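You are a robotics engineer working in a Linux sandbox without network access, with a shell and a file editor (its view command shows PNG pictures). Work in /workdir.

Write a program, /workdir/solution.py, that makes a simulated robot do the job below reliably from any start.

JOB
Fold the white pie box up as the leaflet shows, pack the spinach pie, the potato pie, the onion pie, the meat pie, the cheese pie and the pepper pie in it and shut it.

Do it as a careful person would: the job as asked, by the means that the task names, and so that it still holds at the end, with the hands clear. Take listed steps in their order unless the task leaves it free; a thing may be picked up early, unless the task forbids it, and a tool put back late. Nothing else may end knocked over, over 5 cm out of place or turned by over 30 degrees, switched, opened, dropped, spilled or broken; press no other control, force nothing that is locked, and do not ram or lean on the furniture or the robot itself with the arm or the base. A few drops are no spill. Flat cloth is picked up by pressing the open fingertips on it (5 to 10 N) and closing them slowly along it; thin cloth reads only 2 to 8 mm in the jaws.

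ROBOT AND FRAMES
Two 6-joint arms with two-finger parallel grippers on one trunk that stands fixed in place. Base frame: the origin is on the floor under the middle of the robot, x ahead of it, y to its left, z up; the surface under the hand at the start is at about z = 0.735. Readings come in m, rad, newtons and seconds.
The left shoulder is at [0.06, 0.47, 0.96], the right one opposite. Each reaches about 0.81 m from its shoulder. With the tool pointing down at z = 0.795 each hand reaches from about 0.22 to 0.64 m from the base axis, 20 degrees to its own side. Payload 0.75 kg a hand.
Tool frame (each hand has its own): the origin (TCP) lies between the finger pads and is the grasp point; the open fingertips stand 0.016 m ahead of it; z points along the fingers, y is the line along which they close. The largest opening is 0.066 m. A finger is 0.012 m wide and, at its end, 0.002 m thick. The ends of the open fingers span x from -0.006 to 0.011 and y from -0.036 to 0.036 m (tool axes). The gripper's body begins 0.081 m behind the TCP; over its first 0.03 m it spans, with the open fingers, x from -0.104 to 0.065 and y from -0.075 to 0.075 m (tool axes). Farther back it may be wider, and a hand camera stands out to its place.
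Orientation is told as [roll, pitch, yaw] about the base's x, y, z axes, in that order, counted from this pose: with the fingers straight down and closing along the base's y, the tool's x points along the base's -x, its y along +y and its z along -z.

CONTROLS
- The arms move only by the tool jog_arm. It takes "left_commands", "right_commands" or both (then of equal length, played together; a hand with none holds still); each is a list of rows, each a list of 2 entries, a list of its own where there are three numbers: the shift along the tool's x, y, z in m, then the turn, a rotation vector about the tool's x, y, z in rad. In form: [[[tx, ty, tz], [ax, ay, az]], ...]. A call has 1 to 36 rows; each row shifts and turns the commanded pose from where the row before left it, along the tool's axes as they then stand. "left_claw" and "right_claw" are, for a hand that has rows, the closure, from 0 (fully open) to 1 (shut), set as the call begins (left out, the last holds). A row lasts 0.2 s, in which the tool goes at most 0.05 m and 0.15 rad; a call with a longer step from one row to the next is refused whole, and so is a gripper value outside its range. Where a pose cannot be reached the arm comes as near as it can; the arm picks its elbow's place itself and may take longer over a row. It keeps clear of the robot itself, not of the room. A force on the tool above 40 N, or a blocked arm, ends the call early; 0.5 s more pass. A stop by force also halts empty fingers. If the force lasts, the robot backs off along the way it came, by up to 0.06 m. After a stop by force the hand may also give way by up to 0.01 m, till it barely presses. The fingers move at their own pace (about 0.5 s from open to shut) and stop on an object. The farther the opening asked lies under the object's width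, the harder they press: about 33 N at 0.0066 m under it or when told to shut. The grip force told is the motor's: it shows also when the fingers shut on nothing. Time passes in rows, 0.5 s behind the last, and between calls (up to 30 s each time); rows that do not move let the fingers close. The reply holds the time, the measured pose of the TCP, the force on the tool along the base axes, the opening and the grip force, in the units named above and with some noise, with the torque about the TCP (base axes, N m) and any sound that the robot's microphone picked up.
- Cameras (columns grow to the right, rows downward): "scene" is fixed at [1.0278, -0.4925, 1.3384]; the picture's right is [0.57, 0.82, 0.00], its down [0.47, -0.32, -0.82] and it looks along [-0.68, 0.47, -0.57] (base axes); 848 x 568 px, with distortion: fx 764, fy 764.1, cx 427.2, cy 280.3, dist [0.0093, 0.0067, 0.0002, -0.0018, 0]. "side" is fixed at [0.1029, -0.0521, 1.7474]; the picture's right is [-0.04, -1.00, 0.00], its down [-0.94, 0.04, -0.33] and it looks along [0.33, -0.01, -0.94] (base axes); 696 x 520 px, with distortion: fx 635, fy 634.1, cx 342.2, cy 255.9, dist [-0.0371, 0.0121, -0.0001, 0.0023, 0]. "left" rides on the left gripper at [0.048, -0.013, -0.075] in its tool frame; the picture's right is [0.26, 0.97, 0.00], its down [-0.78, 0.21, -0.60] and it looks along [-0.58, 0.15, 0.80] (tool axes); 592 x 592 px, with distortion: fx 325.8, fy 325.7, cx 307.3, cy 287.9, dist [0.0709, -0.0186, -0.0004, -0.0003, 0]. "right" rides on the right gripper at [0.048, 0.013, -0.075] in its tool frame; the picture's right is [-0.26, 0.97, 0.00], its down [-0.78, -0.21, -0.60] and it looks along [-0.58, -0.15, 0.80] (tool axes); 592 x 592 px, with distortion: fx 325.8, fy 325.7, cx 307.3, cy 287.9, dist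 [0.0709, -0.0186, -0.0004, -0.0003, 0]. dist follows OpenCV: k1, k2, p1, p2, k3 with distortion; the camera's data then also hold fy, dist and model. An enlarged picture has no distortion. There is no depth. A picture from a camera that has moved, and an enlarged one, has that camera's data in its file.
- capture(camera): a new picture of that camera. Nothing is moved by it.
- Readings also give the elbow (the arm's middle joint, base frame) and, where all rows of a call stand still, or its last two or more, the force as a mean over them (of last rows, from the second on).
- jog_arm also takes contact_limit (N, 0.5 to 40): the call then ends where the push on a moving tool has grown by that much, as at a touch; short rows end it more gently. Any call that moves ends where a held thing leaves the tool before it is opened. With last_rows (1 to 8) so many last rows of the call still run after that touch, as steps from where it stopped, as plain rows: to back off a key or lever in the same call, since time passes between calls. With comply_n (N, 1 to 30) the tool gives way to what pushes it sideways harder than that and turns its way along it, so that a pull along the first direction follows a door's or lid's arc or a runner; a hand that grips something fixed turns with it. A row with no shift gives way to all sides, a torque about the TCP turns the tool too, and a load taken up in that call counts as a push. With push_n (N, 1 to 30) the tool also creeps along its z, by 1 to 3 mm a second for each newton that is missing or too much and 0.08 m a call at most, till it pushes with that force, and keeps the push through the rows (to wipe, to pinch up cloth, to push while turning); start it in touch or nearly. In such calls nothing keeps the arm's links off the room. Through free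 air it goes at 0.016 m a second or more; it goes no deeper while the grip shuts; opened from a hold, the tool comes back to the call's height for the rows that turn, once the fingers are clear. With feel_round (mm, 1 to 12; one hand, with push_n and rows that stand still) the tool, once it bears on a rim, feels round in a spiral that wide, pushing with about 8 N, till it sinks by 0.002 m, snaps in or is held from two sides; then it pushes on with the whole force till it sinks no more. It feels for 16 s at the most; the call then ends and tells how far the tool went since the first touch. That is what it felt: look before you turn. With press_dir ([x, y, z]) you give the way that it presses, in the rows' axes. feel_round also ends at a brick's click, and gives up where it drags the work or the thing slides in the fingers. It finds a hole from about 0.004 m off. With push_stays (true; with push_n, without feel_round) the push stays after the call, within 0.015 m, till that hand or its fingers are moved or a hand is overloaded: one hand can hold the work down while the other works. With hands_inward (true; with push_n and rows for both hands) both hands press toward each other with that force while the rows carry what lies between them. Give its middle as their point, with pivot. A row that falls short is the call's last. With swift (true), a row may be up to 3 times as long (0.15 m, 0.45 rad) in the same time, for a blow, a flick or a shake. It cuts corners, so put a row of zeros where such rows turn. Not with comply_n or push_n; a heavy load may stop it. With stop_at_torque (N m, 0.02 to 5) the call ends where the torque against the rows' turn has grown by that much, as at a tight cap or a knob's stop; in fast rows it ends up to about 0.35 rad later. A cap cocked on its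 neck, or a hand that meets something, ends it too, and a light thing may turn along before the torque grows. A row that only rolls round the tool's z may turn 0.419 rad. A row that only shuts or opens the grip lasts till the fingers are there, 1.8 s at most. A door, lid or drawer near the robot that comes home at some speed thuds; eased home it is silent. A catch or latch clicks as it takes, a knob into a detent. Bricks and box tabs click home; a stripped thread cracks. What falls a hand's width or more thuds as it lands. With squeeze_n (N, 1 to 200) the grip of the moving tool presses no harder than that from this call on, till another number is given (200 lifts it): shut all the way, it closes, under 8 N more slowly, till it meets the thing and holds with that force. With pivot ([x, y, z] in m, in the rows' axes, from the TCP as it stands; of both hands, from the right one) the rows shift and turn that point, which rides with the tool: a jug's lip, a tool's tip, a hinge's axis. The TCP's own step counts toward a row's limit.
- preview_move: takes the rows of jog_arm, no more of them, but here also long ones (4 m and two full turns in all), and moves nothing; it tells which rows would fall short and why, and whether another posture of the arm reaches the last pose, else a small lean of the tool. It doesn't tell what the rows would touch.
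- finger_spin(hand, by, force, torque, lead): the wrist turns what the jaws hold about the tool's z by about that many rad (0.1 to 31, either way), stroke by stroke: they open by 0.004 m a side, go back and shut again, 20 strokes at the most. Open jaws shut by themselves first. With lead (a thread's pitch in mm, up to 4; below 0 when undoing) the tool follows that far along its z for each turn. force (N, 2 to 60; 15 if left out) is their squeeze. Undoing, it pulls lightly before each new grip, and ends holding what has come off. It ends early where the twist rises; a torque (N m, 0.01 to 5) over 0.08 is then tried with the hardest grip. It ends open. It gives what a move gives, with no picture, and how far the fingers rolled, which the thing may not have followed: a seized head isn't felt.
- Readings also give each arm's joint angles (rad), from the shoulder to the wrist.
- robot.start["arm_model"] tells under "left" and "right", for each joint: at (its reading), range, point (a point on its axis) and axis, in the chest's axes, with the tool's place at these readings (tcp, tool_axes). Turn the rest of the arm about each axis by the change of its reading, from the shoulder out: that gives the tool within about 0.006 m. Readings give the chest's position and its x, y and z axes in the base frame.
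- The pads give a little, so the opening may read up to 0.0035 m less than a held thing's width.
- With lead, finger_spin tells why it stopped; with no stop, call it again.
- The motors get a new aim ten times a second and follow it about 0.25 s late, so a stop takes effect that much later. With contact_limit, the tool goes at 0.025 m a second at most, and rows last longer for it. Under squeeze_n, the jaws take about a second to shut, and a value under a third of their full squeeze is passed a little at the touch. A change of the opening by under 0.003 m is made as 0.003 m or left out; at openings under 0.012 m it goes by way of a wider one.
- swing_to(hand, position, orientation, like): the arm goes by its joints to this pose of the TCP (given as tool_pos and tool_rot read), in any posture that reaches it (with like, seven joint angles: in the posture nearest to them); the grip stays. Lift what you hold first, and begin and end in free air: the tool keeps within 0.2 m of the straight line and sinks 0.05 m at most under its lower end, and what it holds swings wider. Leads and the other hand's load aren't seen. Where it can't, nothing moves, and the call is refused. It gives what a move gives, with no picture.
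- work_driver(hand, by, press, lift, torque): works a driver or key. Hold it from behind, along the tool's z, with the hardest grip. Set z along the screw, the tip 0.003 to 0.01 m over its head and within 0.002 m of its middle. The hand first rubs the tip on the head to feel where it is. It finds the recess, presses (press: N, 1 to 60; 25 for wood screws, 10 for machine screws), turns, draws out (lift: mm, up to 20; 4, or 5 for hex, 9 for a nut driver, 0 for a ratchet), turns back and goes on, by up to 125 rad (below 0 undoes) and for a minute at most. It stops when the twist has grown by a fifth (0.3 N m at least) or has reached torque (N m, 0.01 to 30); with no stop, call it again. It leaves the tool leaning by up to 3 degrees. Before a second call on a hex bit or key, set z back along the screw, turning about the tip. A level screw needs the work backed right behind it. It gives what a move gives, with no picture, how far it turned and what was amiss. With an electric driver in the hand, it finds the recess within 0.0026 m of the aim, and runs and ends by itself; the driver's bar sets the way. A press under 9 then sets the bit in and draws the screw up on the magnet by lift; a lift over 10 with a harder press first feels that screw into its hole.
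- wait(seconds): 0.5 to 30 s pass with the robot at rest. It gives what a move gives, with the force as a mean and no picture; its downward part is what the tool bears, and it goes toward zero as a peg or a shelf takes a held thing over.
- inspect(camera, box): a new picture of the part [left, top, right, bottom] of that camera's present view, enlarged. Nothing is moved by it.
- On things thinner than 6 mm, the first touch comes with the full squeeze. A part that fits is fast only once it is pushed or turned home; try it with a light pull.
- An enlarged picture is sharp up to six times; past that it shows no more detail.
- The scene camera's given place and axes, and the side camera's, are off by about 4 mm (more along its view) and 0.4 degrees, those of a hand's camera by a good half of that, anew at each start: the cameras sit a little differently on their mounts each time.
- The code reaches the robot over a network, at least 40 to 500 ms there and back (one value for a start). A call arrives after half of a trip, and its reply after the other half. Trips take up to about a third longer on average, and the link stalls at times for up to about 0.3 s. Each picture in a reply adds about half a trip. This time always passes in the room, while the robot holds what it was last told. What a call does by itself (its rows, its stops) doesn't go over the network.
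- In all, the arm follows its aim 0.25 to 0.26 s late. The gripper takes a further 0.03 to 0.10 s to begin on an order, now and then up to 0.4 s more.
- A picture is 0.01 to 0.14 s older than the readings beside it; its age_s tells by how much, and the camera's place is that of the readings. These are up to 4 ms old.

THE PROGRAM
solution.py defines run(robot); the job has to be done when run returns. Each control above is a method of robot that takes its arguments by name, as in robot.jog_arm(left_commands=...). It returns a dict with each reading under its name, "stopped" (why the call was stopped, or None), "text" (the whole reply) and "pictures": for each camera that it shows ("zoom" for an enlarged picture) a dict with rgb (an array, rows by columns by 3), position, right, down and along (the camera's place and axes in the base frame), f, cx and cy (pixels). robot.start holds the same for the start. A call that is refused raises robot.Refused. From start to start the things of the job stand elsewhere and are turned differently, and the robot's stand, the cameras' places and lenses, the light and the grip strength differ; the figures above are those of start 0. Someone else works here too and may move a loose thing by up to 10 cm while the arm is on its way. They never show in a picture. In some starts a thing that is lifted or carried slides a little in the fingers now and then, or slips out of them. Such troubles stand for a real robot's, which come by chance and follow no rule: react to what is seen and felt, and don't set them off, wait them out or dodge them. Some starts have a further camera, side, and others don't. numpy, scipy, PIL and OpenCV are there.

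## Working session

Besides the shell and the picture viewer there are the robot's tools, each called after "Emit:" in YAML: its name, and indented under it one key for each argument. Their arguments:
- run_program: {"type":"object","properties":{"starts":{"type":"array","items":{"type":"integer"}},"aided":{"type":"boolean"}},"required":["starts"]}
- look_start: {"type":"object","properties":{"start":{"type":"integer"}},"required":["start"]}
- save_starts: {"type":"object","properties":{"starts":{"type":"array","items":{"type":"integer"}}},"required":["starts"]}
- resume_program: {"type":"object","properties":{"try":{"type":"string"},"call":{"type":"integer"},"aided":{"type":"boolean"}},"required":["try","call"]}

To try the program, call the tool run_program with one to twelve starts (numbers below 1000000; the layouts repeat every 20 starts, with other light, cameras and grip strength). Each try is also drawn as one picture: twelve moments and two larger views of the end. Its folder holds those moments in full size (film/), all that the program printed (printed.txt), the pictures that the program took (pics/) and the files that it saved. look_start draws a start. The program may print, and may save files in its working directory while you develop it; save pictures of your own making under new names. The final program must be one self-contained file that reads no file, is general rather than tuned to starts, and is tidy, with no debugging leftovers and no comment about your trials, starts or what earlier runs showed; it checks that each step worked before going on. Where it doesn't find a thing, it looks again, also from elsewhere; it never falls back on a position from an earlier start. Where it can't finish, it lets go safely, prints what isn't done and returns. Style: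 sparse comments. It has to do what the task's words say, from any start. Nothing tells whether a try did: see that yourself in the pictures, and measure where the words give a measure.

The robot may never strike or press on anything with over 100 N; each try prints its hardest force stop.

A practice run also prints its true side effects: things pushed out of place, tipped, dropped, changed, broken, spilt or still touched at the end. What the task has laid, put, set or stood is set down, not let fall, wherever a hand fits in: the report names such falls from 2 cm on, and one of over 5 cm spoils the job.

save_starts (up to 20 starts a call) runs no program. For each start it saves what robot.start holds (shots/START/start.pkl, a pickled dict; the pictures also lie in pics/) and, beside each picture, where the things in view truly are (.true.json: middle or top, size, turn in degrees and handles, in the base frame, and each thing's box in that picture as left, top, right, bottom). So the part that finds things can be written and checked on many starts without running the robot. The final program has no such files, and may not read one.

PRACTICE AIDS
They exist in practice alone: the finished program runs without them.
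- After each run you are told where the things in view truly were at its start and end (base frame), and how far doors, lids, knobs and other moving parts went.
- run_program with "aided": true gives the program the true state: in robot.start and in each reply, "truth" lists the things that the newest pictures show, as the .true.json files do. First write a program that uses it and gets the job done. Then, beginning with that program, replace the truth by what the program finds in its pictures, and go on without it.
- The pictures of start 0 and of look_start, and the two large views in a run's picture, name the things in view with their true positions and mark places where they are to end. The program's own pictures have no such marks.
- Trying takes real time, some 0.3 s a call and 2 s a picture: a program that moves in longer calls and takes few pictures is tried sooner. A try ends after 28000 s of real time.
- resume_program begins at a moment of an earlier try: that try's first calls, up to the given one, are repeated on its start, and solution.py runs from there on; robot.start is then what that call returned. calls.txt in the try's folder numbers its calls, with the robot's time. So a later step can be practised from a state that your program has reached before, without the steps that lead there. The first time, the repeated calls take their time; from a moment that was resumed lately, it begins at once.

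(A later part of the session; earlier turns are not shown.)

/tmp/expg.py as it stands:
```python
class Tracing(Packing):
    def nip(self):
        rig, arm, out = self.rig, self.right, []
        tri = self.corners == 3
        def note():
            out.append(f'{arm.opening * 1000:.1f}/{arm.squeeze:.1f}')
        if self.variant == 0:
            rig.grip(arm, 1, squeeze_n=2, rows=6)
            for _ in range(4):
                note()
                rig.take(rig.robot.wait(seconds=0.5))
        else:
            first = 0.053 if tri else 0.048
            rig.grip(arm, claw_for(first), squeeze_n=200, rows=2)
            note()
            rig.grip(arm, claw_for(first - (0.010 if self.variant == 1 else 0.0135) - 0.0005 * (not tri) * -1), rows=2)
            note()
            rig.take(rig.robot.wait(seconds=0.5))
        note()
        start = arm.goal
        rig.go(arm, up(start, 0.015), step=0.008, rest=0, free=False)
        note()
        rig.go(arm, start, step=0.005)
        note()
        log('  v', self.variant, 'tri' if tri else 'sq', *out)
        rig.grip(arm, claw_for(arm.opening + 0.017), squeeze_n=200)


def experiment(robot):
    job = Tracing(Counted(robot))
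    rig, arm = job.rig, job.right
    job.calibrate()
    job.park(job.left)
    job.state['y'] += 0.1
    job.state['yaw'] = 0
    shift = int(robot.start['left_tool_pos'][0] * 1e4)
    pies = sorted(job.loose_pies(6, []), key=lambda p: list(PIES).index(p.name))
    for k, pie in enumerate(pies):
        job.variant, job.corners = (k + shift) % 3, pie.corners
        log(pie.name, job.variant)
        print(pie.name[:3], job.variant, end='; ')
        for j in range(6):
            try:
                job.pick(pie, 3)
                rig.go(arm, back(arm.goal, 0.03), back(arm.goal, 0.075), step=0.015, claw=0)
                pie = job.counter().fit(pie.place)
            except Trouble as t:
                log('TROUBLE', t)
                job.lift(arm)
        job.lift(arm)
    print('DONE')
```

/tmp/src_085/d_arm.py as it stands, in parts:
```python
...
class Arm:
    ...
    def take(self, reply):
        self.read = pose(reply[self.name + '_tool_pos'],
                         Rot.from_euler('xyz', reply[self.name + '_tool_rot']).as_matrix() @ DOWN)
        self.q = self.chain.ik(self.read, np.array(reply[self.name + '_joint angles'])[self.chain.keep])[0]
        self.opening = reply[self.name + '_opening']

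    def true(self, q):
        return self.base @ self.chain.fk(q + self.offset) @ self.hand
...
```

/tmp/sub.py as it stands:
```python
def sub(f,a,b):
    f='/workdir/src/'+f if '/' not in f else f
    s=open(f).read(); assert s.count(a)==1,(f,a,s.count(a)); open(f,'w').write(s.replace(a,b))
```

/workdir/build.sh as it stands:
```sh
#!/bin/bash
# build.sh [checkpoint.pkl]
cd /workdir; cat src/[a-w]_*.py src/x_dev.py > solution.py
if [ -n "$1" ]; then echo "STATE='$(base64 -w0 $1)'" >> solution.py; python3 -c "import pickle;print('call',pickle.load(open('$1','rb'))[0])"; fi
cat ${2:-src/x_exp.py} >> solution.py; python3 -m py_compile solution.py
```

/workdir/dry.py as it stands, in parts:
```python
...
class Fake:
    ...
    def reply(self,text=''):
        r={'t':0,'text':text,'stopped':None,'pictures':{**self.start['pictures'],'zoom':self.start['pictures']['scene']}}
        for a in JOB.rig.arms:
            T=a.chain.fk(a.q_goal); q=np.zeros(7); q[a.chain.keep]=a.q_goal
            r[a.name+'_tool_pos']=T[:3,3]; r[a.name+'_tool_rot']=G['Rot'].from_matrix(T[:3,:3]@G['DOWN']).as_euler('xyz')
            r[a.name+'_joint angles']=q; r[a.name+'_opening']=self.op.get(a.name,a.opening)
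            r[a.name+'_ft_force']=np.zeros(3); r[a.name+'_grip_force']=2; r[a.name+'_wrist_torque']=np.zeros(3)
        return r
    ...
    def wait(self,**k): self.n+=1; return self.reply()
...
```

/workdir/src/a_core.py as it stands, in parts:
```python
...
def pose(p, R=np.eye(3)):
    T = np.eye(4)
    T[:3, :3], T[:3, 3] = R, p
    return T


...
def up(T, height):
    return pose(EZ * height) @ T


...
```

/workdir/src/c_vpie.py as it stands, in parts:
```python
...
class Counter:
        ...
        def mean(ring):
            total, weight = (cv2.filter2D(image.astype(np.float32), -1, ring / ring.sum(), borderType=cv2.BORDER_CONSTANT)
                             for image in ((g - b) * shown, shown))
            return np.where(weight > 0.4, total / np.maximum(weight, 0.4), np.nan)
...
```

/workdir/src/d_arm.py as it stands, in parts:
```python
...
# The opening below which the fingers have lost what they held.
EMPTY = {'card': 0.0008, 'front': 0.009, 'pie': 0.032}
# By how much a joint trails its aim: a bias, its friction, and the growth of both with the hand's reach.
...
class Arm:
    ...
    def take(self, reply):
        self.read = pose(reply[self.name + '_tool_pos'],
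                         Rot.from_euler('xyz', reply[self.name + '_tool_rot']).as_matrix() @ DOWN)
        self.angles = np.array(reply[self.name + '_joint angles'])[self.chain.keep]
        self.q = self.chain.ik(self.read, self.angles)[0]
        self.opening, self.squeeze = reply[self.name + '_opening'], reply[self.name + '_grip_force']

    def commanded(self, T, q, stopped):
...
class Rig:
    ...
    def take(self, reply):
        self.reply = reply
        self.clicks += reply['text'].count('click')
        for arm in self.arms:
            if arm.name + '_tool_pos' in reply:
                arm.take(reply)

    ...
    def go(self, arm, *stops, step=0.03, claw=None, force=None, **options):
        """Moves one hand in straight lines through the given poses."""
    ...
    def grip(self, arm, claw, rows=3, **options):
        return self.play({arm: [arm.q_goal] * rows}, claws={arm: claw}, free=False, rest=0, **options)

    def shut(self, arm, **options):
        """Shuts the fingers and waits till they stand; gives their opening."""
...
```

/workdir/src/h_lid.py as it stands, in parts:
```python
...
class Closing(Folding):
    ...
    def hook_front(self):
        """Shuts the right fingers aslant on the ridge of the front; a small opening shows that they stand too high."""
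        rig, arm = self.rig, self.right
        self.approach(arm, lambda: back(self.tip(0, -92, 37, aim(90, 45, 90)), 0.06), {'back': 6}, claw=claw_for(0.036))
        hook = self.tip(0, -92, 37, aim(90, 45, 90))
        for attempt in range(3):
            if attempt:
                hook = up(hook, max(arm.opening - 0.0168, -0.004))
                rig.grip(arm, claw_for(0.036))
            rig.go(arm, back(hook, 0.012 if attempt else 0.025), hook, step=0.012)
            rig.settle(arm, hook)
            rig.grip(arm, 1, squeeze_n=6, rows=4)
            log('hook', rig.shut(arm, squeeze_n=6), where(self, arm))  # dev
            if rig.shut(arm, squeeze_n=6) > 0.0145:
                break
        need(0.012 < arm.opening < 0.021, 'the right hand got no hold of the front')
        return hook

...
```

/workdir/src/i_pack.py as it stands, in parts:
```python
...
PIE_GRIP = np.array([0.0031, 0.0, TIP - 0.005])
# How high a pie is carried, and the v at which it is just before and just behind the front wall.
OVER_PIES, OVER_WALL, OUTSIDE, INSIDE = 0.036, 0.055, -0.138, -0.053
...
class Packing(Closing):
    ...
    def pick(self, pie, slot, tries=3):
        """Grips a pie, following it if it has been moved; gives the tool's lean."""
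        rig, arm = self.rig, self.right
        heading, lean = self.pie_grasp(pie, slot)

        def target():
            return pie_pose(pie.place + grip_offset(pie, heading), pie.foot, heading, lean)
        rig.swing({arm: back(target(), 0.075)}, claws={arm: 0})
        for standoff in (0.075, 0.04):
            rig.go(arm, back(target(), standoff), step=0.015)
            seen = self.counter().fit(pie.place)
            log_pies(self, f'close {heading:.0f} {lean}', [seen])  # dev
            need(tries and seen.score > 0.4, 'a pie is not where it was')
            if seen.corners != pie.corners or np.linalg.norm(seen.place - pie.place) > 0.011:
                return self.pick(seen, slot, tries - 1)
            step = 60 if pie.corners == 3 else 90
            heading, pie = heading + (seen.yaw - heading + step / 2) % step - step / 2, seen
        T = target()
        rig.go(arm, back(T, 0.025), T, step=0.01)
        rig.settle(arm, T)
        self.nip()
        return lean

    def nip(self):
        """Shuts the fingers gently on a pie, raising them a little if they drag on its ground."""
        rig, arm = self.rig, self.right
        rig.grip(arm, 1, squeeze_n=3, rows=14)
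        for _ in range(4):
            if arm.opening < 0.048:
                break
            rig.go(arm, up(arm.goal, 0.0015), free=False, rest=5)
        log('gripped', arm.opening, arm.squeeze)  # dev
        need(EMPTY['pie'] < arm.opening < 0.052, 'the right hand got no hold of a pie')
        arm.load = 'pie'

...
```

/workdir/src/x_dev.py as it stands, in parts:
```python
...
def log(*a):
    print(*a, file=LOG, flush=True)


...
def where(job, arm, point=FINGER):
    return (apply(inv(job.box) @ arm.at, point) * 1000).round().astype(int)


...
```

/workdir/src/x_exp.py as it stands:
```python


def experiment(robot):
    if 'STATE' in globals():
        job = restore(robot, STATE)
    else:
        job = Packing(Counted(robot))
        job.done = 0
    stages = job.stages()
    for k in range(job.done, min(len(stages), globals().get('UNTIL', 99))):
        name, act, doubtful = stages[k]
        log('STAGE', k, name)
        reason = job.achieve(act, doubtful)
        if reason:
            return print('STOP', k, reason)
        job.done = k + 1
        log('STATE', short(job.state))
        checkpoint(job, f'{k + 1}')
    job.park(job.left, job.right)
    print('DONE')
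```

```bash
cd /workdir && python3 - <<'E'
import glob,re,numpy as np,collections
D=collections.defaultdict(list)
for f in sorted(glob.glob('/workdir/runs/097_*/log.txt')):
    name=None
    for l in open(f):
        if l.strip() in ('spinach','potato','onion','meat','cheese','pepper'): name=l.strip()
        if l.startswith('  n=') and name:
            p=l.split(); n=float(p[0][2:])
            s=np.array([[float(x) for x in re.split('[:/]',q)] for q in p[1:]])
            w=49 if name in ('spinach','potato','onion') else 44
            D[n].append((w-s[:,1].min(),s[:,2].max(),s[-1,2]))
for n in sorted(D):
    a=np.array(D[n]); print(n,len(a),'depth',np.sort(a[:,0]).round(1),'\n   maxF',np.sort(a[:,1]),'\n   lastF',np.sort(a[:,2]))
E
grep -h "STOPPED" runs/100_*/log.txt | cut -c1-90 | sed 's/row [0-9]*/row/' | sort | uniq -c; grep -B1 -h "  v 0" runs/100_*/log.txt | grep -c STOPPED; grep -A14 "^meat\|^pepper" runs/100_start105/log.txt | cut -c1-130 | head -24
```

```text
1.0 8 depth [2.  4.3 4.5 4.6 6.3 7.6 7.6 9.8] 
   maxF [ 0.8  1.2  1.7  1.9  2.9  3.1  6.4 10.2] 
   lastF [0.2 1.1 1.3 1.7 2.3 2.3 2.9 2.9]
1.5 8 depth [2.8 5.4 5.6 5.6 5.7 6.1 6.7 7.5] 
   maxF [1.3 1.8 2.4 2.7 3.4 3.4 3.5 3.7] 
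   lastF [1.2 1.8 1.8 2.5 2.8 3.1 3.2 3.4]
2.0 16 depth [ 4.9  5.   5.1  5.4  5.7  6.3  6.3  6.5  6.6  7.2  7.2  7.8  7.9  8.1
  8.7 10.4] 
   maxF [1.  1.8 1.9 2.1 2.6 3.1 3.1 3.8 4.5 5.4 6.3 6.4 6.9 7.2 7.8 7.8] 
   lastF [1.  1.  1.3 1.6 1.6 1.8 2.6 2.7 3.  3.1 3.5 3.6 3.7 3.8 6.3 7.2]
3.0 16 depth [3.8 4.6 4.6 5.1 5.8 5.9 6.  6.7 6.7 6.8 7.  7.7 8.  8.7 9.  9.2] 
   maxF [ 2.   2.1  2.3  2.6  2.7  2.8  3.3  3.3  3.7  4.2  4.5  6.6  8.   8.
 10.  12.3] 
   lastF [ 0.3  1.7  1.8  2.   2.1  2.1  2.2  2.3  2.6  2.6  2.8  3.   3.4  3.5
  4.5 12.3]
4.0 16 depth [ 5.4  5.4  5.7  6.4  6.6  6.9  8.1  8.4  9.4 10.  10.5 10.6 10.6 11.2
 11.6 11.8] 
   maxF [ 1.2  2.1  2.4  2.5  2.5  3.   3.   4.2  6.6  7.5  7.6  7.9  9.1  9.1
 10.2 11.3] 
   lastF [ 1.2  1.4  2.1  2.4  2.5  2.5  2.5  2.6  3.7  4.1  4.2  4.4  7.5  9.1
 10.2 11.3]
5.0 24 depth [5.4 5.4 5.4 5.4 5.8 5.9 7.  7.2 7.3 7.4 7.5 7.5 7.5 7.5 8.  8.  8.  8.
 8.1 8.2 8.4 8.5 8.5 8.5] 
   maxF [2.7 3.2 3.5 3.5 3.5 3.8 3.8 3.9 4.  4.  4.3 4.4 5.  5.3 5.3 5.9 6.1 6.2
 6.4 6.7 6.7 6.9 7.2 7.7] 
   lastF [2.3 2.3 2.4 2.4 2.7 2.7 3.  3.  3.1 3.2 3.2 3.2 3.4 3.6 3.7 3.8 3.8 4.
 4.3 5.  5.  5.3 5.3 7.7]
    109 STOPPED stopped in row (right hand): the held thing left the tool; the commanded pose is
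0
meat 2
pies 350 close 85 26 mea(0.77 278,-365 e-0,1)
pies 352 close 85 26 mea(0.76 279,-363 e1,3)
STOPPED stopped in row 2 (right hand): the held thing left the tool; the commanded pose is now the measured one
  v 2 sq 47.9/0.0 35.3/0.1 34.2/0.1 34.6/0.1 34.9/2.9
pies 367 close 75 26 mea(0.49 279,-367 e1,1)
pies 369 close 75 26 mea(0.60 280,-365 e2,3)
STOPPED stopped in row 2 (right hand): the held thing left the tool; the commanded pose is now the measured one
  v 2 sq 47.9/0.1 33.8/4.3 33.8/3.8 33.5/3.6 33.5/4.0
pies 382 close 75 26 mea(0.49 283,-368 e1,-0)
pies 384 close 75 26 mea(0.59 283,-366 e1,2)
STOPPED stopped in row 2 (right hand): the held thing left the tool; the commanded pose is now the measured one
  v 2 sq 47.5/0.1 35.3/2.1 35.6/2.0 35.3/1.0 35.3/1.6
pies 398 close 75 26 mea(0.35 282,-367 e-2,1)
TROUBLE a pie is not where it was
--
pepper 1
pies 519 close 105 26 pep(0.66 435,-363 e-1,1)
pies 521 close 100 26 pep(0.57 436,-361 e0,3)
STOPPED stopped in row 2 (right hand): the held thing left the tool; the commanded pose is now the measured one
  v 1 sq 47.5/0.0 36.7/4.2 36.7/4.8 36.7/4.4 36.7/3.6
pies 534 close 100 26 pep(0.68 440,-362 e0,1)
pies 536 close 100 26 pep(0.54 439,-359 e-1,4)
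STOPPED stopped in row 2 (right hand): the held thing left the tool; the commanded pose is now the measured one
```

```bash
cd /workdir && python3 - <<'E'
s=open('/tmp/expg.py').read()
s=s.replace("if self.variant == 0:\n            rig.grip(arm, 1, squeeze_n=2, rows=6)","if True:\n            rig.grip(arm, 1, squeeze_n=(1, 1.5)[self.variant], rows=6)")
s=s.replace("(k + shift) % 3","(k + shift) % 2")
s=s.replace("""        note()
        rig.go(arm, start, step=0.005)
""","""        note()
        rig.go(arm, up(start, 0.03), pose([0, 0.01, 0.03]) @ start, up(start, 0.03), up(start, 0.015), step=0.02, rest=0)
        rig.go(arm, start, step=0.005)
""")
open('/tmp/expg.py','w').write(s)
E
./build.sh "" /tmp/expg.py
```

```text
(no output)
```

Emit:
run_program:
  starts: [77,51,108,119,105]
  aided: true

```text
start 77: the program ran to its end; ended at 1022 s after 697 calls; force stops 0; side effects: cheese pie broken; picture: runs/101_start77/film.png
truly, at the start (base frame, m): white pie box middle [0.437, 0.036, 0.736], turned 23.0 degrees; spinach pie middle [0.403, -0.239, 0.75], turned -98.0 degrees; white pie box inside top [0.437, 0.038, 0.738], turned 23.0 degrees; potato pie middle [0.483, -0.242, 0.75], turned -89.0 degrees; onion pie middle [0.563, -0.246, 0.75], turned -80.0 degrees; meat pie middle [0.403, -0.319, 0.75], turned -98.0 degrees; cheese pie middle [0.483, -0.322, 0.75], turned -89.0 degrees; pepper pie middle [0.563, -0.326, 0.75], turned -80.0 degrees; white pie box left side middle [0.333, -0.008, 0.736], turned to 0.0 degrees (shut 90.0, open 0.0); white pie box left back ear middle [0.288, 0.101, 0.736], turned to 0.0 degrees (shut 90.0, open 0.0); white pie box back wall middle [0.392, 0.145, 0.736], turned to -0.0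 degrees (shut 90.0, open 0.0); white pie box left front ear middle [0.379, -0.119, 0.736], turned to 0.0 degrees (shut 90.0, open 0.0); white pie box front wall middle [0.483, -0.073, 0.736], turned to -0.0 degrees (shut 90.0, open 0.0); bowl grommet middle [0.337, -0.45, 0.755], turned -90.0 degrees; white pie box wall top middle [0.492, -0.096, 0.736], turned to 0.0 degrees (shut 90.0, open 0.0); pierced wind cover middle [0.432, -0.455, 0.77], turned -90.0 degrees
truly, at the end (base frame, m): white pie box middle [0.437, 0.036, 0.736], turned 23.0 degrees; spinach pie middle [0.404, -0.241, 0.75], turned -101.0 degrees; white pie box inside top [0.437, 0.038, 0.738], turned 23.0 degrees; potato pie middle [0.479, -0.252, 0.75], turned -91.0 degrees; onion pie middle [0.557, -0.254, 0.75], turned -77.0 degrees; meat pie middle [0.405, -0.33, 0.75], turned -95.0 degrees; cheese pie middle [0.48, -0.331, 0.75], turned -88.0 degrees; pepper pie middle [0.565, -0.328, 0.75], turned -79.0 degrees; baking tray middle [0.486, -0.283, 0.739], turned -93.0 degrees; pierced wind cover middle [0.432, -0.455, 0.77], turned -90.0 degrees; white pie box lid flap middle [0.307, 0.35, 0.736], turned to 0.0 degrees (shut 90.0, open 0.0); ash plate middle [0.542, -0.535, 0.751], turned -90.0 degrees; white pie box lid middle [0.348, 0.249, 0.736], turned to 0.0 degrees (shut 90.0, open 0.0); white pie box right lid wing middle [0.443, 0.292, 0.736], turned to 0.0 degrees (shut 90.0, open 0.0); clay pipe bowl middle [0.412, -0.555, 0.772], turned -90.0 degrees; white pie box inner wall middle [0.502, -0.119, 0.736], turned to 0.0 degrees (shut 90.0, open 0.0)
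truly, parts that move: white pie box left side turns from 90 (shut) to 0 (open) degrees: 0 at the start, 0 to 0 on the way, 0 at the end; white pie box left back ear turns from 90 (shut) to 0 (open) degrees: 0 at the start, 0 to 0 on the way, 0 at the end; white pie box back wall turns from 90 (shut) to 0 (open) degrees: -0 at the start, -0 to -0 on the way, -0 at the end; white pie box left front ear turns from 90 (shut) to 0 (open) degrees: 0 at the start, 0 to 0 on the way, 0 at the end; white pie box front wall turns from 90 (shut) to 0 (open) degrees: -0 at the start, -0 to -0 on the way, -0 at the end; white pie box wall top turns from 90 (shut) to 0 (open) degrees: 0 at the start, 0 to 0 on the way, 0 at the end; white pie box inner wall turns from 90 (shut) to 0 (open) degrees: 0 at the start, 0 to 0 on the way, 0 at the end; white pie box right side turns from 90 (shut) to 0 (open) degrees: 0 at the start, 0 to 0 on the way, 0 at the end
spi 1; pot 0; oni 1; mea 0; che 1; pep 0; DONE

start 51: the program ran to its end; ended at 717 s after 605 calls; force stops 0; side effects: none; picture: runs/101_start51/film.png
truly, at the start (base frame, m): white pie box middle [0.386, 0.034, 0.736], turned -20.0 degrees; spinach pie middle [0.457, -0.249, 0.75], turned -94.0 degrees; white pie box inside top [0.386, 0.036, 0.738], turned -20.0 degrees; potato pie middle [0.537, -0.247, 0.75], turned -85.0 degrees; onion pie middle [0.617, -0.245, 0.75], turned -76.0 degrees; meat pie middle [0.463, -0.329, 0.75], turned -94.0 degrees; cheese pie middle [0.543, -0.327, 0.75], turned -85.0 degrees; pepper pie middle [0.623, -0.324, 0.75], turned -76.0 degrees; pierced wind cover middle [0.382, -0.455, 0.77], turned -90.0 degrees; clay pipe bowl middle [0.362, -0.555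, 0.772], turned -90.0 degrees; bowl grommet middle [0.287, -0.45, 0.755], turned -90.0 degrees; brass shaft sleeve middle [0.282, -0.53, 0.775], turned -90.0 degrees; ash plate middle [0.492, -0.535, 0.751], turned -90.0 degrees; baking tray middle [0.542, -0.287, 0.739], turned -88.0 degrees; white pie box left side middle [0.279, 0.072, 0.736], turned to 0.0 degrees (shut 90.0, open 0.0); white pie box left front ear middle [0.239, -0.041, 0.736], turned to -0.0 degrees (shut 90.0, open 0.0)
truly, at the end (base frame, m): white pie box middle [0.386, 0.034, 0.736], turned -20.0 degrees; spinach pie middle [0.459, -0.257, 0.75], turned -97.0 degrees; white pie box inside top [0.386, 0.036, 0.738], turned -20.0 degrees; potato pie middle [0.557, -0.271, 0.75], turned -85.0 degrees; onion pie middle [0.619, -0.255, 0.75], turned -78.0 degrees; meat pie middle [0.465, -0.33, 0.75], turned -95.0 degrees; cheese pie middle [0.55, -0.327, 0.75], turned -83.0 degrees; pepper pie middle [0.626, -0.331, 0.75], turned -70.0 degrees; baking tray middle [0.542, -0.287, 0.739], turned -88.0 degrees; white pie box left lid wing middle [0.367, 0.29, 0.736], turned to 0.0 degrees (shut 90.0, open 0.0); ash plate middle [0.492, -0.535, 0.751], turned -90.0 degrees; pierced wind cover middle [0.382, -0.455, 0.77], turned -90.0 degrees; white pie box right front ear middle [0.451, -0.117, 0.736], turned to -0.0 degrees (shut 90.0, open 0.0); white pie box lid flap middle [0.5, 0.354, 0.736], turned to 0.0 degrees (shut 90.0, open 0.0); white pie box lid middle [0.463, 0.252, 0.736], turned to 0.0 degrees (shut 90.0, open 0.0); white pie box left back ear middle [0.319, 0.183, 0.736], turned to 0.0 degrees (shut 90.0, open 0.0)
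truly, parts that move: white pie box left side turns from 90 (shut) to 0 (open) degrees: 0 at the start, 0 to 0 on the way, 0 at the end; white pie box left front ear turns from 90 (shut) to 0 (open) degrees: -0 at the start, -0 to -0 on the way, -0 at the end; white pie box inner wall turns from 90 (shut) to 0 (open) degrees: 0 at the start, 0 to 0 on the way, 0 at the end; white pie box left back ear turns from 90 (shut) to 0 (open) degrees: 0 at the start, 0 to 0 on the way, 0 at the end; white pie box back wall turns from 90 (shut) to 0 (open) degrees: -0 at the start, -0 to -0 on the way, -0 at the end; white pie box front wall turns from 90 (shut) to 0 (open) degrees: -0 at the start, -0 to -0 on the way, -0 at the end; white pie box wall top turns from 90 (shut) to 0 (open) degrees: 0 at the start, 0 to 0 on the way, 0 at the end; white pie box right side turns from 90 (shut) to 0 (open) degrees: 0 at the start, 0 to 0 on the way, 0 at the end
spi 1; pot 0; oni 1; mea 0; che 1; pep 0; EXC

start 108: the program ran to its end; ended at 870 s after 671 calls; force stops 0; side effects: onion pie broken; picture: runs/101_start108/film.png
truly, at the start (base frame, m): white pie box middle [0.461, 0.099, 0.736], turned -17.0 degrees; spinach pie middle [0.37, -0.204, 0.75], turned -95.0 degrees; white pie box inside top [0.461, 0.101, 0.738], turned -17.0 degrees; potato pie middle [0.45, -0.204, 0.75], turned -86.0 degrees; onion pie middle [0.53, -0.203, 0.75], turned -77.0 degrees; meat pie middle [0.374, -0.285, 0.75], turned -95.0 degrees; cheese pie middle [0.454, -0.284, 0.75], turned -86.0 degrees; pepper pie middle [0.534, -0.283, 0.75], turned -77.0 degrees; white pie box left front ear middle [0.318, 0.017, 0.736], turned to 0.0 degrees (shut 90.0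, open 0.0); white pie box left side middle [0.352, 0.132, 0.736], turned to 0.0 degrees (shut 90.0, open 0.0); white pie box front wall middle [0.427, -0.014, 0.736], turned to -0.0 degrees (shut 90.0, open 0.0); white pie box wall top middle [0.419, -0.038, 0.736], turned to 0.0 degrees (shut 90.0, open 0.0); white pie box inner wall middle [0.412, -0.061, 0.736], turned to 0.0 degrees (shut 90.0, open 0.0); white pie box left back ear middle [0.386, 0.245, 0.736], turned to 0.0 degrees (shut 90.0, open 0.0); white pie box back wall middle [0.495, 0.213, 0.736], turned to -0.0 degrees (shut 90.0, open 0.0); bowl grommet middle [0.387, -0.4, 0.755], turned -90.0 degrees
truly, at the end (base frame, m): white pie box middle [0.461, 0.099, 0.736], turned -17.0 degrees; spinach pie middle [0.377, -0.213, 0.75], turned -97.0 degrees; white pie box inside top [0.461, 0.101, 0.738], turned -17.0 degrees; potato pie middle [0.456, -0.213, 0.75], turned -87.0 degrees; onion pie middle [0.549, -0.216, 0.745], turned -60.0 degrees; meat pie middle [0.388, -0.293, 0.75], turned -95.0 degrees; cheese pie middle [0.47, -0.291, 0.75], turned -79.0 degrees; pepper pie middle [0.546, -0.29, 0.75], turned -79.0 degrees; pierced wind cover middle [0.482, -0.405, 0.77], turned -90.0 degrees; baking tray middle [0.454, -0.243, 0.739], turned -89.0 degrees; ash plate middle [0.592, -0.485, 0.751], turned -90.0 degrees; bowl grommet middle [0.387, -0.4, 0.755], turned -90.0 degrees; clay pipe bowl middle [0.462, -0.505, 0.772], turned -90.0 degrees; brass shaft sleeve middle [0.382, -0.48, 0.775], turned -90.0 degrees; white pie box left lid wing middle [0.428, 0.354, 0.736], turned to 0.0 degrees (shut 90.0, open 0.0); white pie box left back ear middle [0.386, 0.245, 0.736], turned to 0.0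 degrees (shut 90.0, open 0.0)
truly, parts that move: white pie box left front ear turns from 90 (shut) to 0 (open) degrees: 0 at the start, 0 to 0 on the way, 0 at the end; white pie box left side turns from 90 (shut) to 0 (open) degrees: 0 at the start, 0 to 0 on the way, 0 at the end; white pie box front wall turns from 90 (shut) to 0 (open) degrees: -0 at the start, -0 to -0 on the way, -0 at the end; white pie box wall top turns from 90 (shut) to 0 (open) degrees: 0 at the start, 0 to 0 on the way, 0 at the end; white pie box inner wall turns from 90 (shut) to 0 (open) degrees: 0 at the start, 0 to 0 on the way, 0 at the end; white pie box left back ear turns from 90 (shut) to 0 (open) degrees: 0 at the start, 0 to 0 on the way, 0 at the end; white pie box back wall turns from 90 (shut) to 0 (open) degrees: -0 at the start, -0 to -0 on the way, -0 at the end; white pie box left lid wing turns from 90 (shut) to 0 (open) degrees: 0 at the start, 0 to 0 on the way, 0 at the end
spi 1; pot 0; oni 1; mea 0; che 1; pep 0; DONE

start 119: the program ran to its end; ended at 1057 s after 697 calls; force stops 0; side effects: none; picture: runs/101_start119/film.png
truly, at the start (base frame, m): white pie box middle [0.389, 0.064, 0.736], turned 6.0 degrees; spinach pie middle [0.385, -0.241, 0.75], turned -100.0 degrees; white pie box inside top [0.388, 0.066, 0.738], turned 6.0 degrees; potato pie middle [0.464, -0.247, 0.75], turned -91.0 degrees; onion pie middle [0.544, -0.253, 0.75], turned -82.0 degrees; meat pie middle [0.383, -0.322, 0.75], turned -100.0 degrees; cheese pie middle [0.463, -0.327, 0.75], turned -91.0 degrees; pepper pie middle [0.542, -0.333, 0.75], turned -82.0 degrees; white pie box left side middle [0.276, 0.052, 0.736], turned to 0.0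 degrees (shut 90.0, open 0.0); white pie box front wall middle [0.401, -0.054, 0.736], turned to -0.0 degrees (shut 90.0, open 0.0); white pie box left front ear middle [0.289, -0.068, 0.736], turned to -0.0 degrees (shut 90.0, open 0.0); white pie box wall top middle [0.404, -0.079, 0.736], turned to 0.0 degrees (shut 90.0, open 0.0); white pie box inner wall middle [0.406, -0.103, 0.736], turned to 0.0 degrees (shut 90.0, open 0.0); white pie box right side middle [0.501, 0.076, 0.736], turned to 0.0 degrees (shut 90.0, open 0.0); white pie box back wall middle [0.376, 0.181, 0.736], turned to -0.0 degrees (shut 90.0, open 0.0); white pie box left back ear middle [0.264, 0.169, 0.736], turned to 0.0 degrees (shut 90.0, open 0.0)
truly, at the end (base frame, m): white pie box middle [0.389, 0.064, 0.736], turned 6.0 degrees; spinach pie middle [0.378, -0.253, 0.75], turned -99.0 degrees; white pie box inside top [0.388, 0.066, 0.738], turned 6.0 degrees; potato pie middle [0.46, -0.254, 0.75], turned -92.0 degrees; onion pie middle [0.542, -0.261, 0.75], turned -79.0 degrees; meat pie middle [0.381, -0.332, 0.75], turned -99.0 degrees; cheese pie middle [0.461, -0.338, 0.75], turned -89.0 degrees; pepper pie middle [0.542, -0.334, 0.75], turned -80.0 degrees; baking tray middle [0.465, -0.287, 0.739], turned -94.0 degrees; pierced wind cover middle [0.432, -0.455, 0.77], turned -90.0 degrees; white pie box lid flap middle [0.352, 0.402, 0.736], turned to 0.0 degrees (shut 90.0, open 0.0); ash plate middle [0.542, -0.535, 0.751], turned -90.0 degrees; white pie box lid middle [0.364, 0.294, 0.736], turned to 0.0 degrees (shut 90.0, open 0.0); white pie box left lid wing middle [0.26, 0.286, 0.736], turned to 0.0 degrees (shut 90.0, open 0.0); bowl grommet middle [0.337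, -0.45, 0.755], turned -90.0 degrees; clay pipe bowl middle [0.412, -0.555, 0.772], turned -90.0 degrees
truly, parts that move: white pie box left side turns from 90 (shut) to 0 (open) degrees: 0 at the start, 0 to 0 on the way, 0 at the end; white pie box front wall turns from 90 (shut) to 0 (open) degrees: -0 at the start, -0 to -0 on the way, -0 at the end; white pie box left front ear turns from 90 (shut) to 0 (open) degrees: -0 at the start, -0 to -0 on the way, -0 at the end; white pie box wall top turns from 90 (shut) to 0 (open) degrees: 0 at the start, 0 to 0 on the way, 0 at the end; white pie box inner wall turns from 90 (shut) to 0 (open) degrees: 0 at the start, 0 to 0 on the way, 0 at the end; white pie box right side turns from 90 (shut) to 0 (open) degrees: 0 at the start, 0 to 0 on the way, 0 at the end; white pie box back wall turns from 90 (shut) to 0 (open) degrees: -0 at the start, -0 to -0 on the way, -0 at the end; white pie box left back ear turns from 90 (shut) to 0 (open) degrees: 0 at the start, 0 to 0 on the way, 0 at the end
spi 1; pot 0; oni 1; mea 0; che 1; pep 0; DONE

start 105: the program ran to its end; ended at 684 s after 537 calls; force stops 2, the hardest at 64 N; side effects: spinach pie broken; potato pie broken; meat pie broken; picture: runs/101_start105/film.png
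truly, at the start (base frame, m): white pie box middle [0.354, -0.029, 0.736], turned -10.0 degrees; spinach pie middle [0.272, -0.287, 0.75], turned -95.0 degrees; white pie box inside top [0.354, -0.027, 0.738], turned -10.0 degrees; potato pie middle [0.352, -0.286, 0.75], turned -86.0 degrees; onion pie middle [0.432, -0.285, 0.75], turned -77.0 degrees; meat pie middle [0.277, -0.367, 0.75], turned -95.0 degrees; cheese pie middle [0.357, -0.366, 0.75], turned -86.0 degrees; pepper pie middle [0.437, -0.365, 0.75], turned -77.0 degrees; white pie box left side middle [0.243, -0.009, 0.736], turned to 0.0 degrees (shut 90.0, open 0.0); white pie box left front ear middle [0.222, -0.127, 0.736], turned to 0.0 degrees (shut 90.0, open 0.0); white pie box front wall middle [0.333, -0.145, 0.736], turned to -0.0 degrees (shut 90.0, open 0.0); white pie box wall top middle [0.329, -0.17, 0.736], turned to 0.0 degrees (shut 90.0, open 0.0); white pie box inner wall middle [0.324, -0.194, 0.736], turned to 0.0 degrees (shut 90.0, open 0.0); white pie box left back ear middle [0.264, 0.107, 0.736], turned to 0.0 degrees (shut 90.0, open 0.0); white pie box back wall middle [0.375, 0.087, 0.736], turned to -0.0 degrees (shut 90.0, open 0.0); white pie box right side middle [0.465, -0.049, 0.736], turned to 0.0 degrees (shut 90.0, open 0.0)
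truly, at the end (base frame, m): white pie box middle [0.354, -0.029, 0.736], turned -10.0 degrees; spinach pie middle [0.252, -0.315, 0.745], turned -93.0 degrees; white pie box inside top [0.354, -0.027, 0.738], turned -10.0 degrees; potato pie middle [0.325, -0.293, 0.746], turned -86.0 degrees; onion pie middle [0.387, -0.325, 0.75], turned -55.0 degrees; meat pie middle [0.284, -0.365, 0.746], turned -94.0 degrees; cheese pie middle [0.362, -0.369, 0.75], turned -86.0 degrees; pepper pie middle [0.445, -0.364, 0.75], turned -79.0 degrees; pierced wind cover middle [0.382, -0.505, 0.77], turned -90.0 degrees; baking tray middle [0.354, -0.326, 0.739], turned -89.0 degrees; bowl grommet middle [0.287, -0.5, 0.755], turned -90.0 degrees; ash plate middle [0.492, -0.585, 0.751], turned -90.0 degrees; clay pipe bowl middle [0.362, -0.605, 0.772], turned -90.0 degrees; white pie box lid flap middle [0.414, 0.306, 0.736], turned to 0.0 degrees (shut 90.0, open 0.0); white pie box right front ear middle [0.444, -0.167, 0.736], turned to 0.0 degrees (shut 90.0, open 0.0); brass shaft sleeve middle [0.282, -0.58, 0.775], turned -90.0 degrees
truly, parts that move: white pie box left side turns from 90 (shut) to 0 (open) degrees: 0 at the start, 0 to 0 on the way, 0 at the end; white pie box left front ear turns from 90 (shut) to 0 (open) degrees: 0 at the start, 0 to 0 on the way, 0 at the end; white pie box front wall turns from 90 (shut) to 0 (open) degrees: -0 at the start, -0 to -0 on the way, -0 at the end; white pie box wall top turns from 90 (shut) to 0 (open) degrees: 0 at the start, 0 to 0 on the way, 0 at the end; white pie box inner wall turns from 90 (shut) to 0 (open) degrees: 0 at the start, 0 to 0 on the way, 0 at the end; white pie box left back ear turns from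 90 (shut) to 0 (open) degrees: 0 at the start, 0 to 0 on the way, 0 at the end; white pie box back wall turns from 90 (shut) to 0 (open) degrees: -0 at the start, -0 to -0 on the way, -0 at the end; white pie box right side turns from 90 (shut) to 0 (open) degrees: 0 at the start, 0 to 0 on the way, 0 at the end
spi 1; pot 0; oni 1; mea 0; che 1; pep 0; DONE
```

```bash
cd /workdir
f(){ awk -v n="$2" '/^(spinach|potato|onion|meat|cheese|pepper) /{on=($1==n)} on' runs/101_start$1/log.txt | grep -v '^  File\|^    ' | sed 's/the commanded pose.*//; s/^pies [0-9]* close//' | cut -c1-110; }
echo 77; f 77 cheese | grep -v '^ [0-9]* [0-9]* che(0.[6-9]'; echo 108; f 108 onion | grep -v '^ [0-9]* [0-9]* oni(0.[89]'; echo 105; f 105 spinach | head -16; echo 51; tail -3 runs/101_start51/log.txt | cut -c1-150
```

```text
77
cheese 1
  v 1 sq 43.0/2.7 38.4/2.2 38.4/2.0 38.4/2.1 38.4/2.5 38.4/2.4 38.4/2.7
  v 1 sq 43.9/5.5 38.4/7.7 35.5/2.7 35.5/3.9 35.5/4.2 35.5/3.7 35.5/4.4
  v 1 sq 42.2/0.2 39.6/1.3 39.6/1.2 39.6/1.4 39.6/1.6 36.2/5.1 32.6/9.6
  v 1 sq 41.0/0.0 36.0/7.8 33.1/4.8 33.6/3.9 33.6/3.6 33.6/4.4 33.6/3.9
  v 1 sq 43.0/0.1 38.6/2.5 34.8/3.7 34.6/2.8 34.6/3.2 34.6/3.1 34.8/3.5
  v 1 sq 42.2/0.1 36.0/2.0 36.0/2.0 36.0/2.0 36.0/2.1 36.0/2.1 36.0/2.0
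108
onion 1
 100 26 oni(0.64 536,-207 e6,-4)
 100 26 oni(0.61 536,-207 e6,-4)
STOPPED stopped in row 2 (right hand): the held thing left the tool; 
  v 1 tri 46.2/2.1 45.8/1.4 45.8/1.3 45.8/1.1 45.9/1.2 24.8/0.0 0.0/17.1
 40 26 oni(0.77 519,-232 e5,-5)
 120 26 oni(0.72 521,-233 e7,-6)
 125 26 oni(0.66 521,-232 e7,-5)
  v 1 tri 60.5/1.1 60.5/1.5 60.5/1.4 60.5/0.6 60.5/0.8 41.8/0.1 0.0/2.7
 120 26 oni(0.67 554,-223 e7,-8)
 5 26 oni(0.78 551,-220 e4,-5)
 0 26 oni(0.65 550,-219 e3,-4)
  v 1 tri 46.6/3.3 43.4/2.4 43.0/2.5 43.0/1.7 43.0/1.9 43.0/2.0 43.0/2.1
 0 26 oni(0.67 550,-219 e3,-4)
  v 1 tri 45.8/7.0 41.9/0.5 42.1/2.5 42.1/2.1 42.1/2.5 42.1/2.4 41.9/2.4
 0 26 oni(0.68 551,-219 e3,-3)
  v 1 tri 46.2/3.9 44.8/1.1 44.6/0.8 44.6/0.9 44.6/0.6 44.6/0.0 44.6/1.0
 0 26 oni(0.74 550,-219 e2,-4)
  v 1 tri 45.3/0.5 42.1/8.1 40.6/3.0 40.6/2.9 40.6/2.8 40.6/2.4 40.6/2.5
105
spinach 1
 145 26 spi(0.55 275,-288 e3,-1)
 140 26 spi(0.71 275,-286 e3,1)
STOPPED stopped in row 3 (right hand): the held thing left the tool; 
  v 1 tri 63.0/0.9 63.0/1.2 63.0/0.9 59.4/1.7 55.8/1.3 41.4/5.4 0.0/0.0
 135 26 spi(0.21 257,-311 e3,5)
TROUBLE a pie is not where it was
 135 26 spi(0.21 257,-311 e3,5)
TROUBLE a pie is not where it was
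 135 26 spi(0.21 257,-311 e3,5)
TROUBLE a pie is not where it was
 135 26 spi(0.21 257,-311 e3,5)
TROUBLE a pie is not where it was
 135 26 spi(0.21 257,-311 e3,5)
TROUBLE a pie is not where it was
51
    raise Trouble(otherwise)
<run_path>.Trouble: the right hand cannot reach [0.615, -0.326, 0.92]
```

```bash
cd /workdir && python3 - <<'E'
import glob,numpy as np
for run,v,n in (('101','0',1),('101','1',1.5),('100','0',2)):
    rows=[]
    for f in sorted(glob.glob(f'/workdir/runs/{run}_*/log.txt')):
        for l in open(f):
            if l.startswith(f'  v {v} '):
                a=np.array([[float(x) for x in p.split('/')] for p in l.split()[3:]]); a[:,0]=(49 if 'tri' in l else 44)-a[:,0]
                rows.append(a)
    a=np.array(rows); ok=(a[:,4,0]>0)&(a[:,4,0]<14); b=a[ok]
    lost=b[:,-1,0]>15; c=b[~lost]
    print(n,len(a),'stalled/missed',(~ok).sum(),'lost',lost.sum(),'F>7: %.2f'%(c[...,1].max(1)>7).mean(),'F>9: %.2f'%(c[...,1].max(1)>9).mean(),'depth>9: %.2f'%(c[...,0].max(1)>9).mean(),'moved in carry %.2f'%(np.abs(c[:,-1,0]-c[:,4,0])>1.5).mean(),'meanF %.1f'%c[:,4,1].mean(),'F<1 %.2f'%(c[:,4,1]<1).mean())
E
```

```text
1 81 stalled/missed 5 lost 2 F>7: 0.16 F>9: 0.05 depth>9: 0.08 moved in carry 0.09 meanF 1.9 F<1 0.20
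1.5 81 stalled/missed 2 lost 2 F>7: 0.36 F>9: 0.12 depth>9: 0.14 moved in carry 0.04 meanF 2.6 F<1 0.03
2 72 stalled/missed 0 lost 0 F>7: 0.31 F>9: 0.08 depth>9: 0.12 moved in carry 0.01 meanF 3.0 F<1 0.00
```

```bash
cd /workdir && python3 - <<'E'
import sys; sys.path.insert(0,'/tmp')
from sub import sub
sub('src/d_arm.py',"'pie': 0.032}","'pie': 0.028}")
sub('src/d_arm.py','''        for arm in self.arms:
            if arm.load and''','''        if 'left the tool' in stopped and self.right.load in ('front', 'pie'):
            self.take(self.robot.wait(seconds=1))
        for arm in self.arms:
            if arm.load and''')
sub('src/d_arm.py',"        self.opening, self.squeeze = reply[self.name + '_opening'], reply[self.name + '_grip_force']\n",
 "        self.opening = reply[self.name + '_opening']\n        self.squeeze = reply[self.name + '_grip_force']  # dev\n")
sub('src/i_pack.py','''        self.nip()
''','''        self.nip(PIE_WIDTH[pie.corners])
''')
sub('src/i_pack.py','''    def nip(self):
        """Shuts the fingers gently on a pie, raising them a little if they drag on its ground."""
        rig, arm = self.rig, self.right
        rig.grip(arm, 1, squeeze_n=3, rows=14)
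        for _ in range(4):
            if arm.opening < 0.048:
''','''    def nip(self, width):
        """Shuts the fingers slowly and gently on a pie, raising them a little if they drag on its ground."""
        rig, arm = self.rig, self.right
        rig.grip(arm, 1, squeeze_n=2, rows=16)
        for _ in range(4):
            if arm.opening < width - 0.002:
''')
sub('src/i_pack.py',"EMPTY['pie'] < arm.opening < 0.052,","EMPTY['pie'] < arm.opening < width + 0.003,")
sub('src/i_pack.py','''# How high a pie''','''# The width of a pie with so many corners.
PIE_WIDTH = {3: 0.049, 4: 0.044}
# How high a pie''')
sub('src/h_lid.py',"""            log('hook', rig.shut(arm, squeeze_n=6), where(self, arm))  # dev
            if rig.shut(arm, squeeze_n=6) > 0.0145:
""","""            rig.shut(arm, squeeze_n=6)
            log('hook', arm.opening, where(self, arm))  # dev
            if arm.opening > 0.0145:
""")
E
./build.sh; grep -n "opening\|claw" dry.py | head; timeout 400 python3 dry.py 3 2>&1 | tail -5 | cut -c1-200
```

```text
17:            r[a.name+'_joint angles']=q; r[a.name+'_opening']=self.op.get(a.name,a.opening)
23:            if h+'_claw' in k: self.op[h]=0.066*(1-k[h+'_claw']) if k[h+'_claw']<1 else {3:0.04,40:0.008,12:0.008,6:0.015}.get(k.get('squeeze_n'),0.002)
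72:def play(self,joints,claws=None,*a,**k):
74:    ops={m:(0.066*(1-claws[m]) if claws and m in claws else m.opening) for m in self.arms}
89:    return _p(self,joints,claws,*a,**k)
tight pack_pies:1925 achieve:1948 experiment:2139 {'rtray': -17}
tight lift:1283 pack_pies:1926 achieve:1948 {'rtray': -5}
# TROUBLE a pie could not be packed
STOP 7 a pie could not be packed
dry ok 2040 calls 10219 rows 877 pics
```

```bash
cd /workdir && sed -i 's/{3:0.04,40:0.008/{2:0.04,40:0.008/' dry.py; timeout 400 python3 dry.py 3 2>&1 | tail -4 | cut -c1-200; ./build.sh; tail -3 solution.py
```

```text
# STAGE 8 shutting the lid
tight hook_front:1683 tuck_lid:1705 shut:1733 {'rtray': 6}
DONE
dry ok 518 calls 2689 rows 178 pics
        checkpoint(job, f'{k + 1}')
    job.park(job.left, job.right)
    print('DONE')
```

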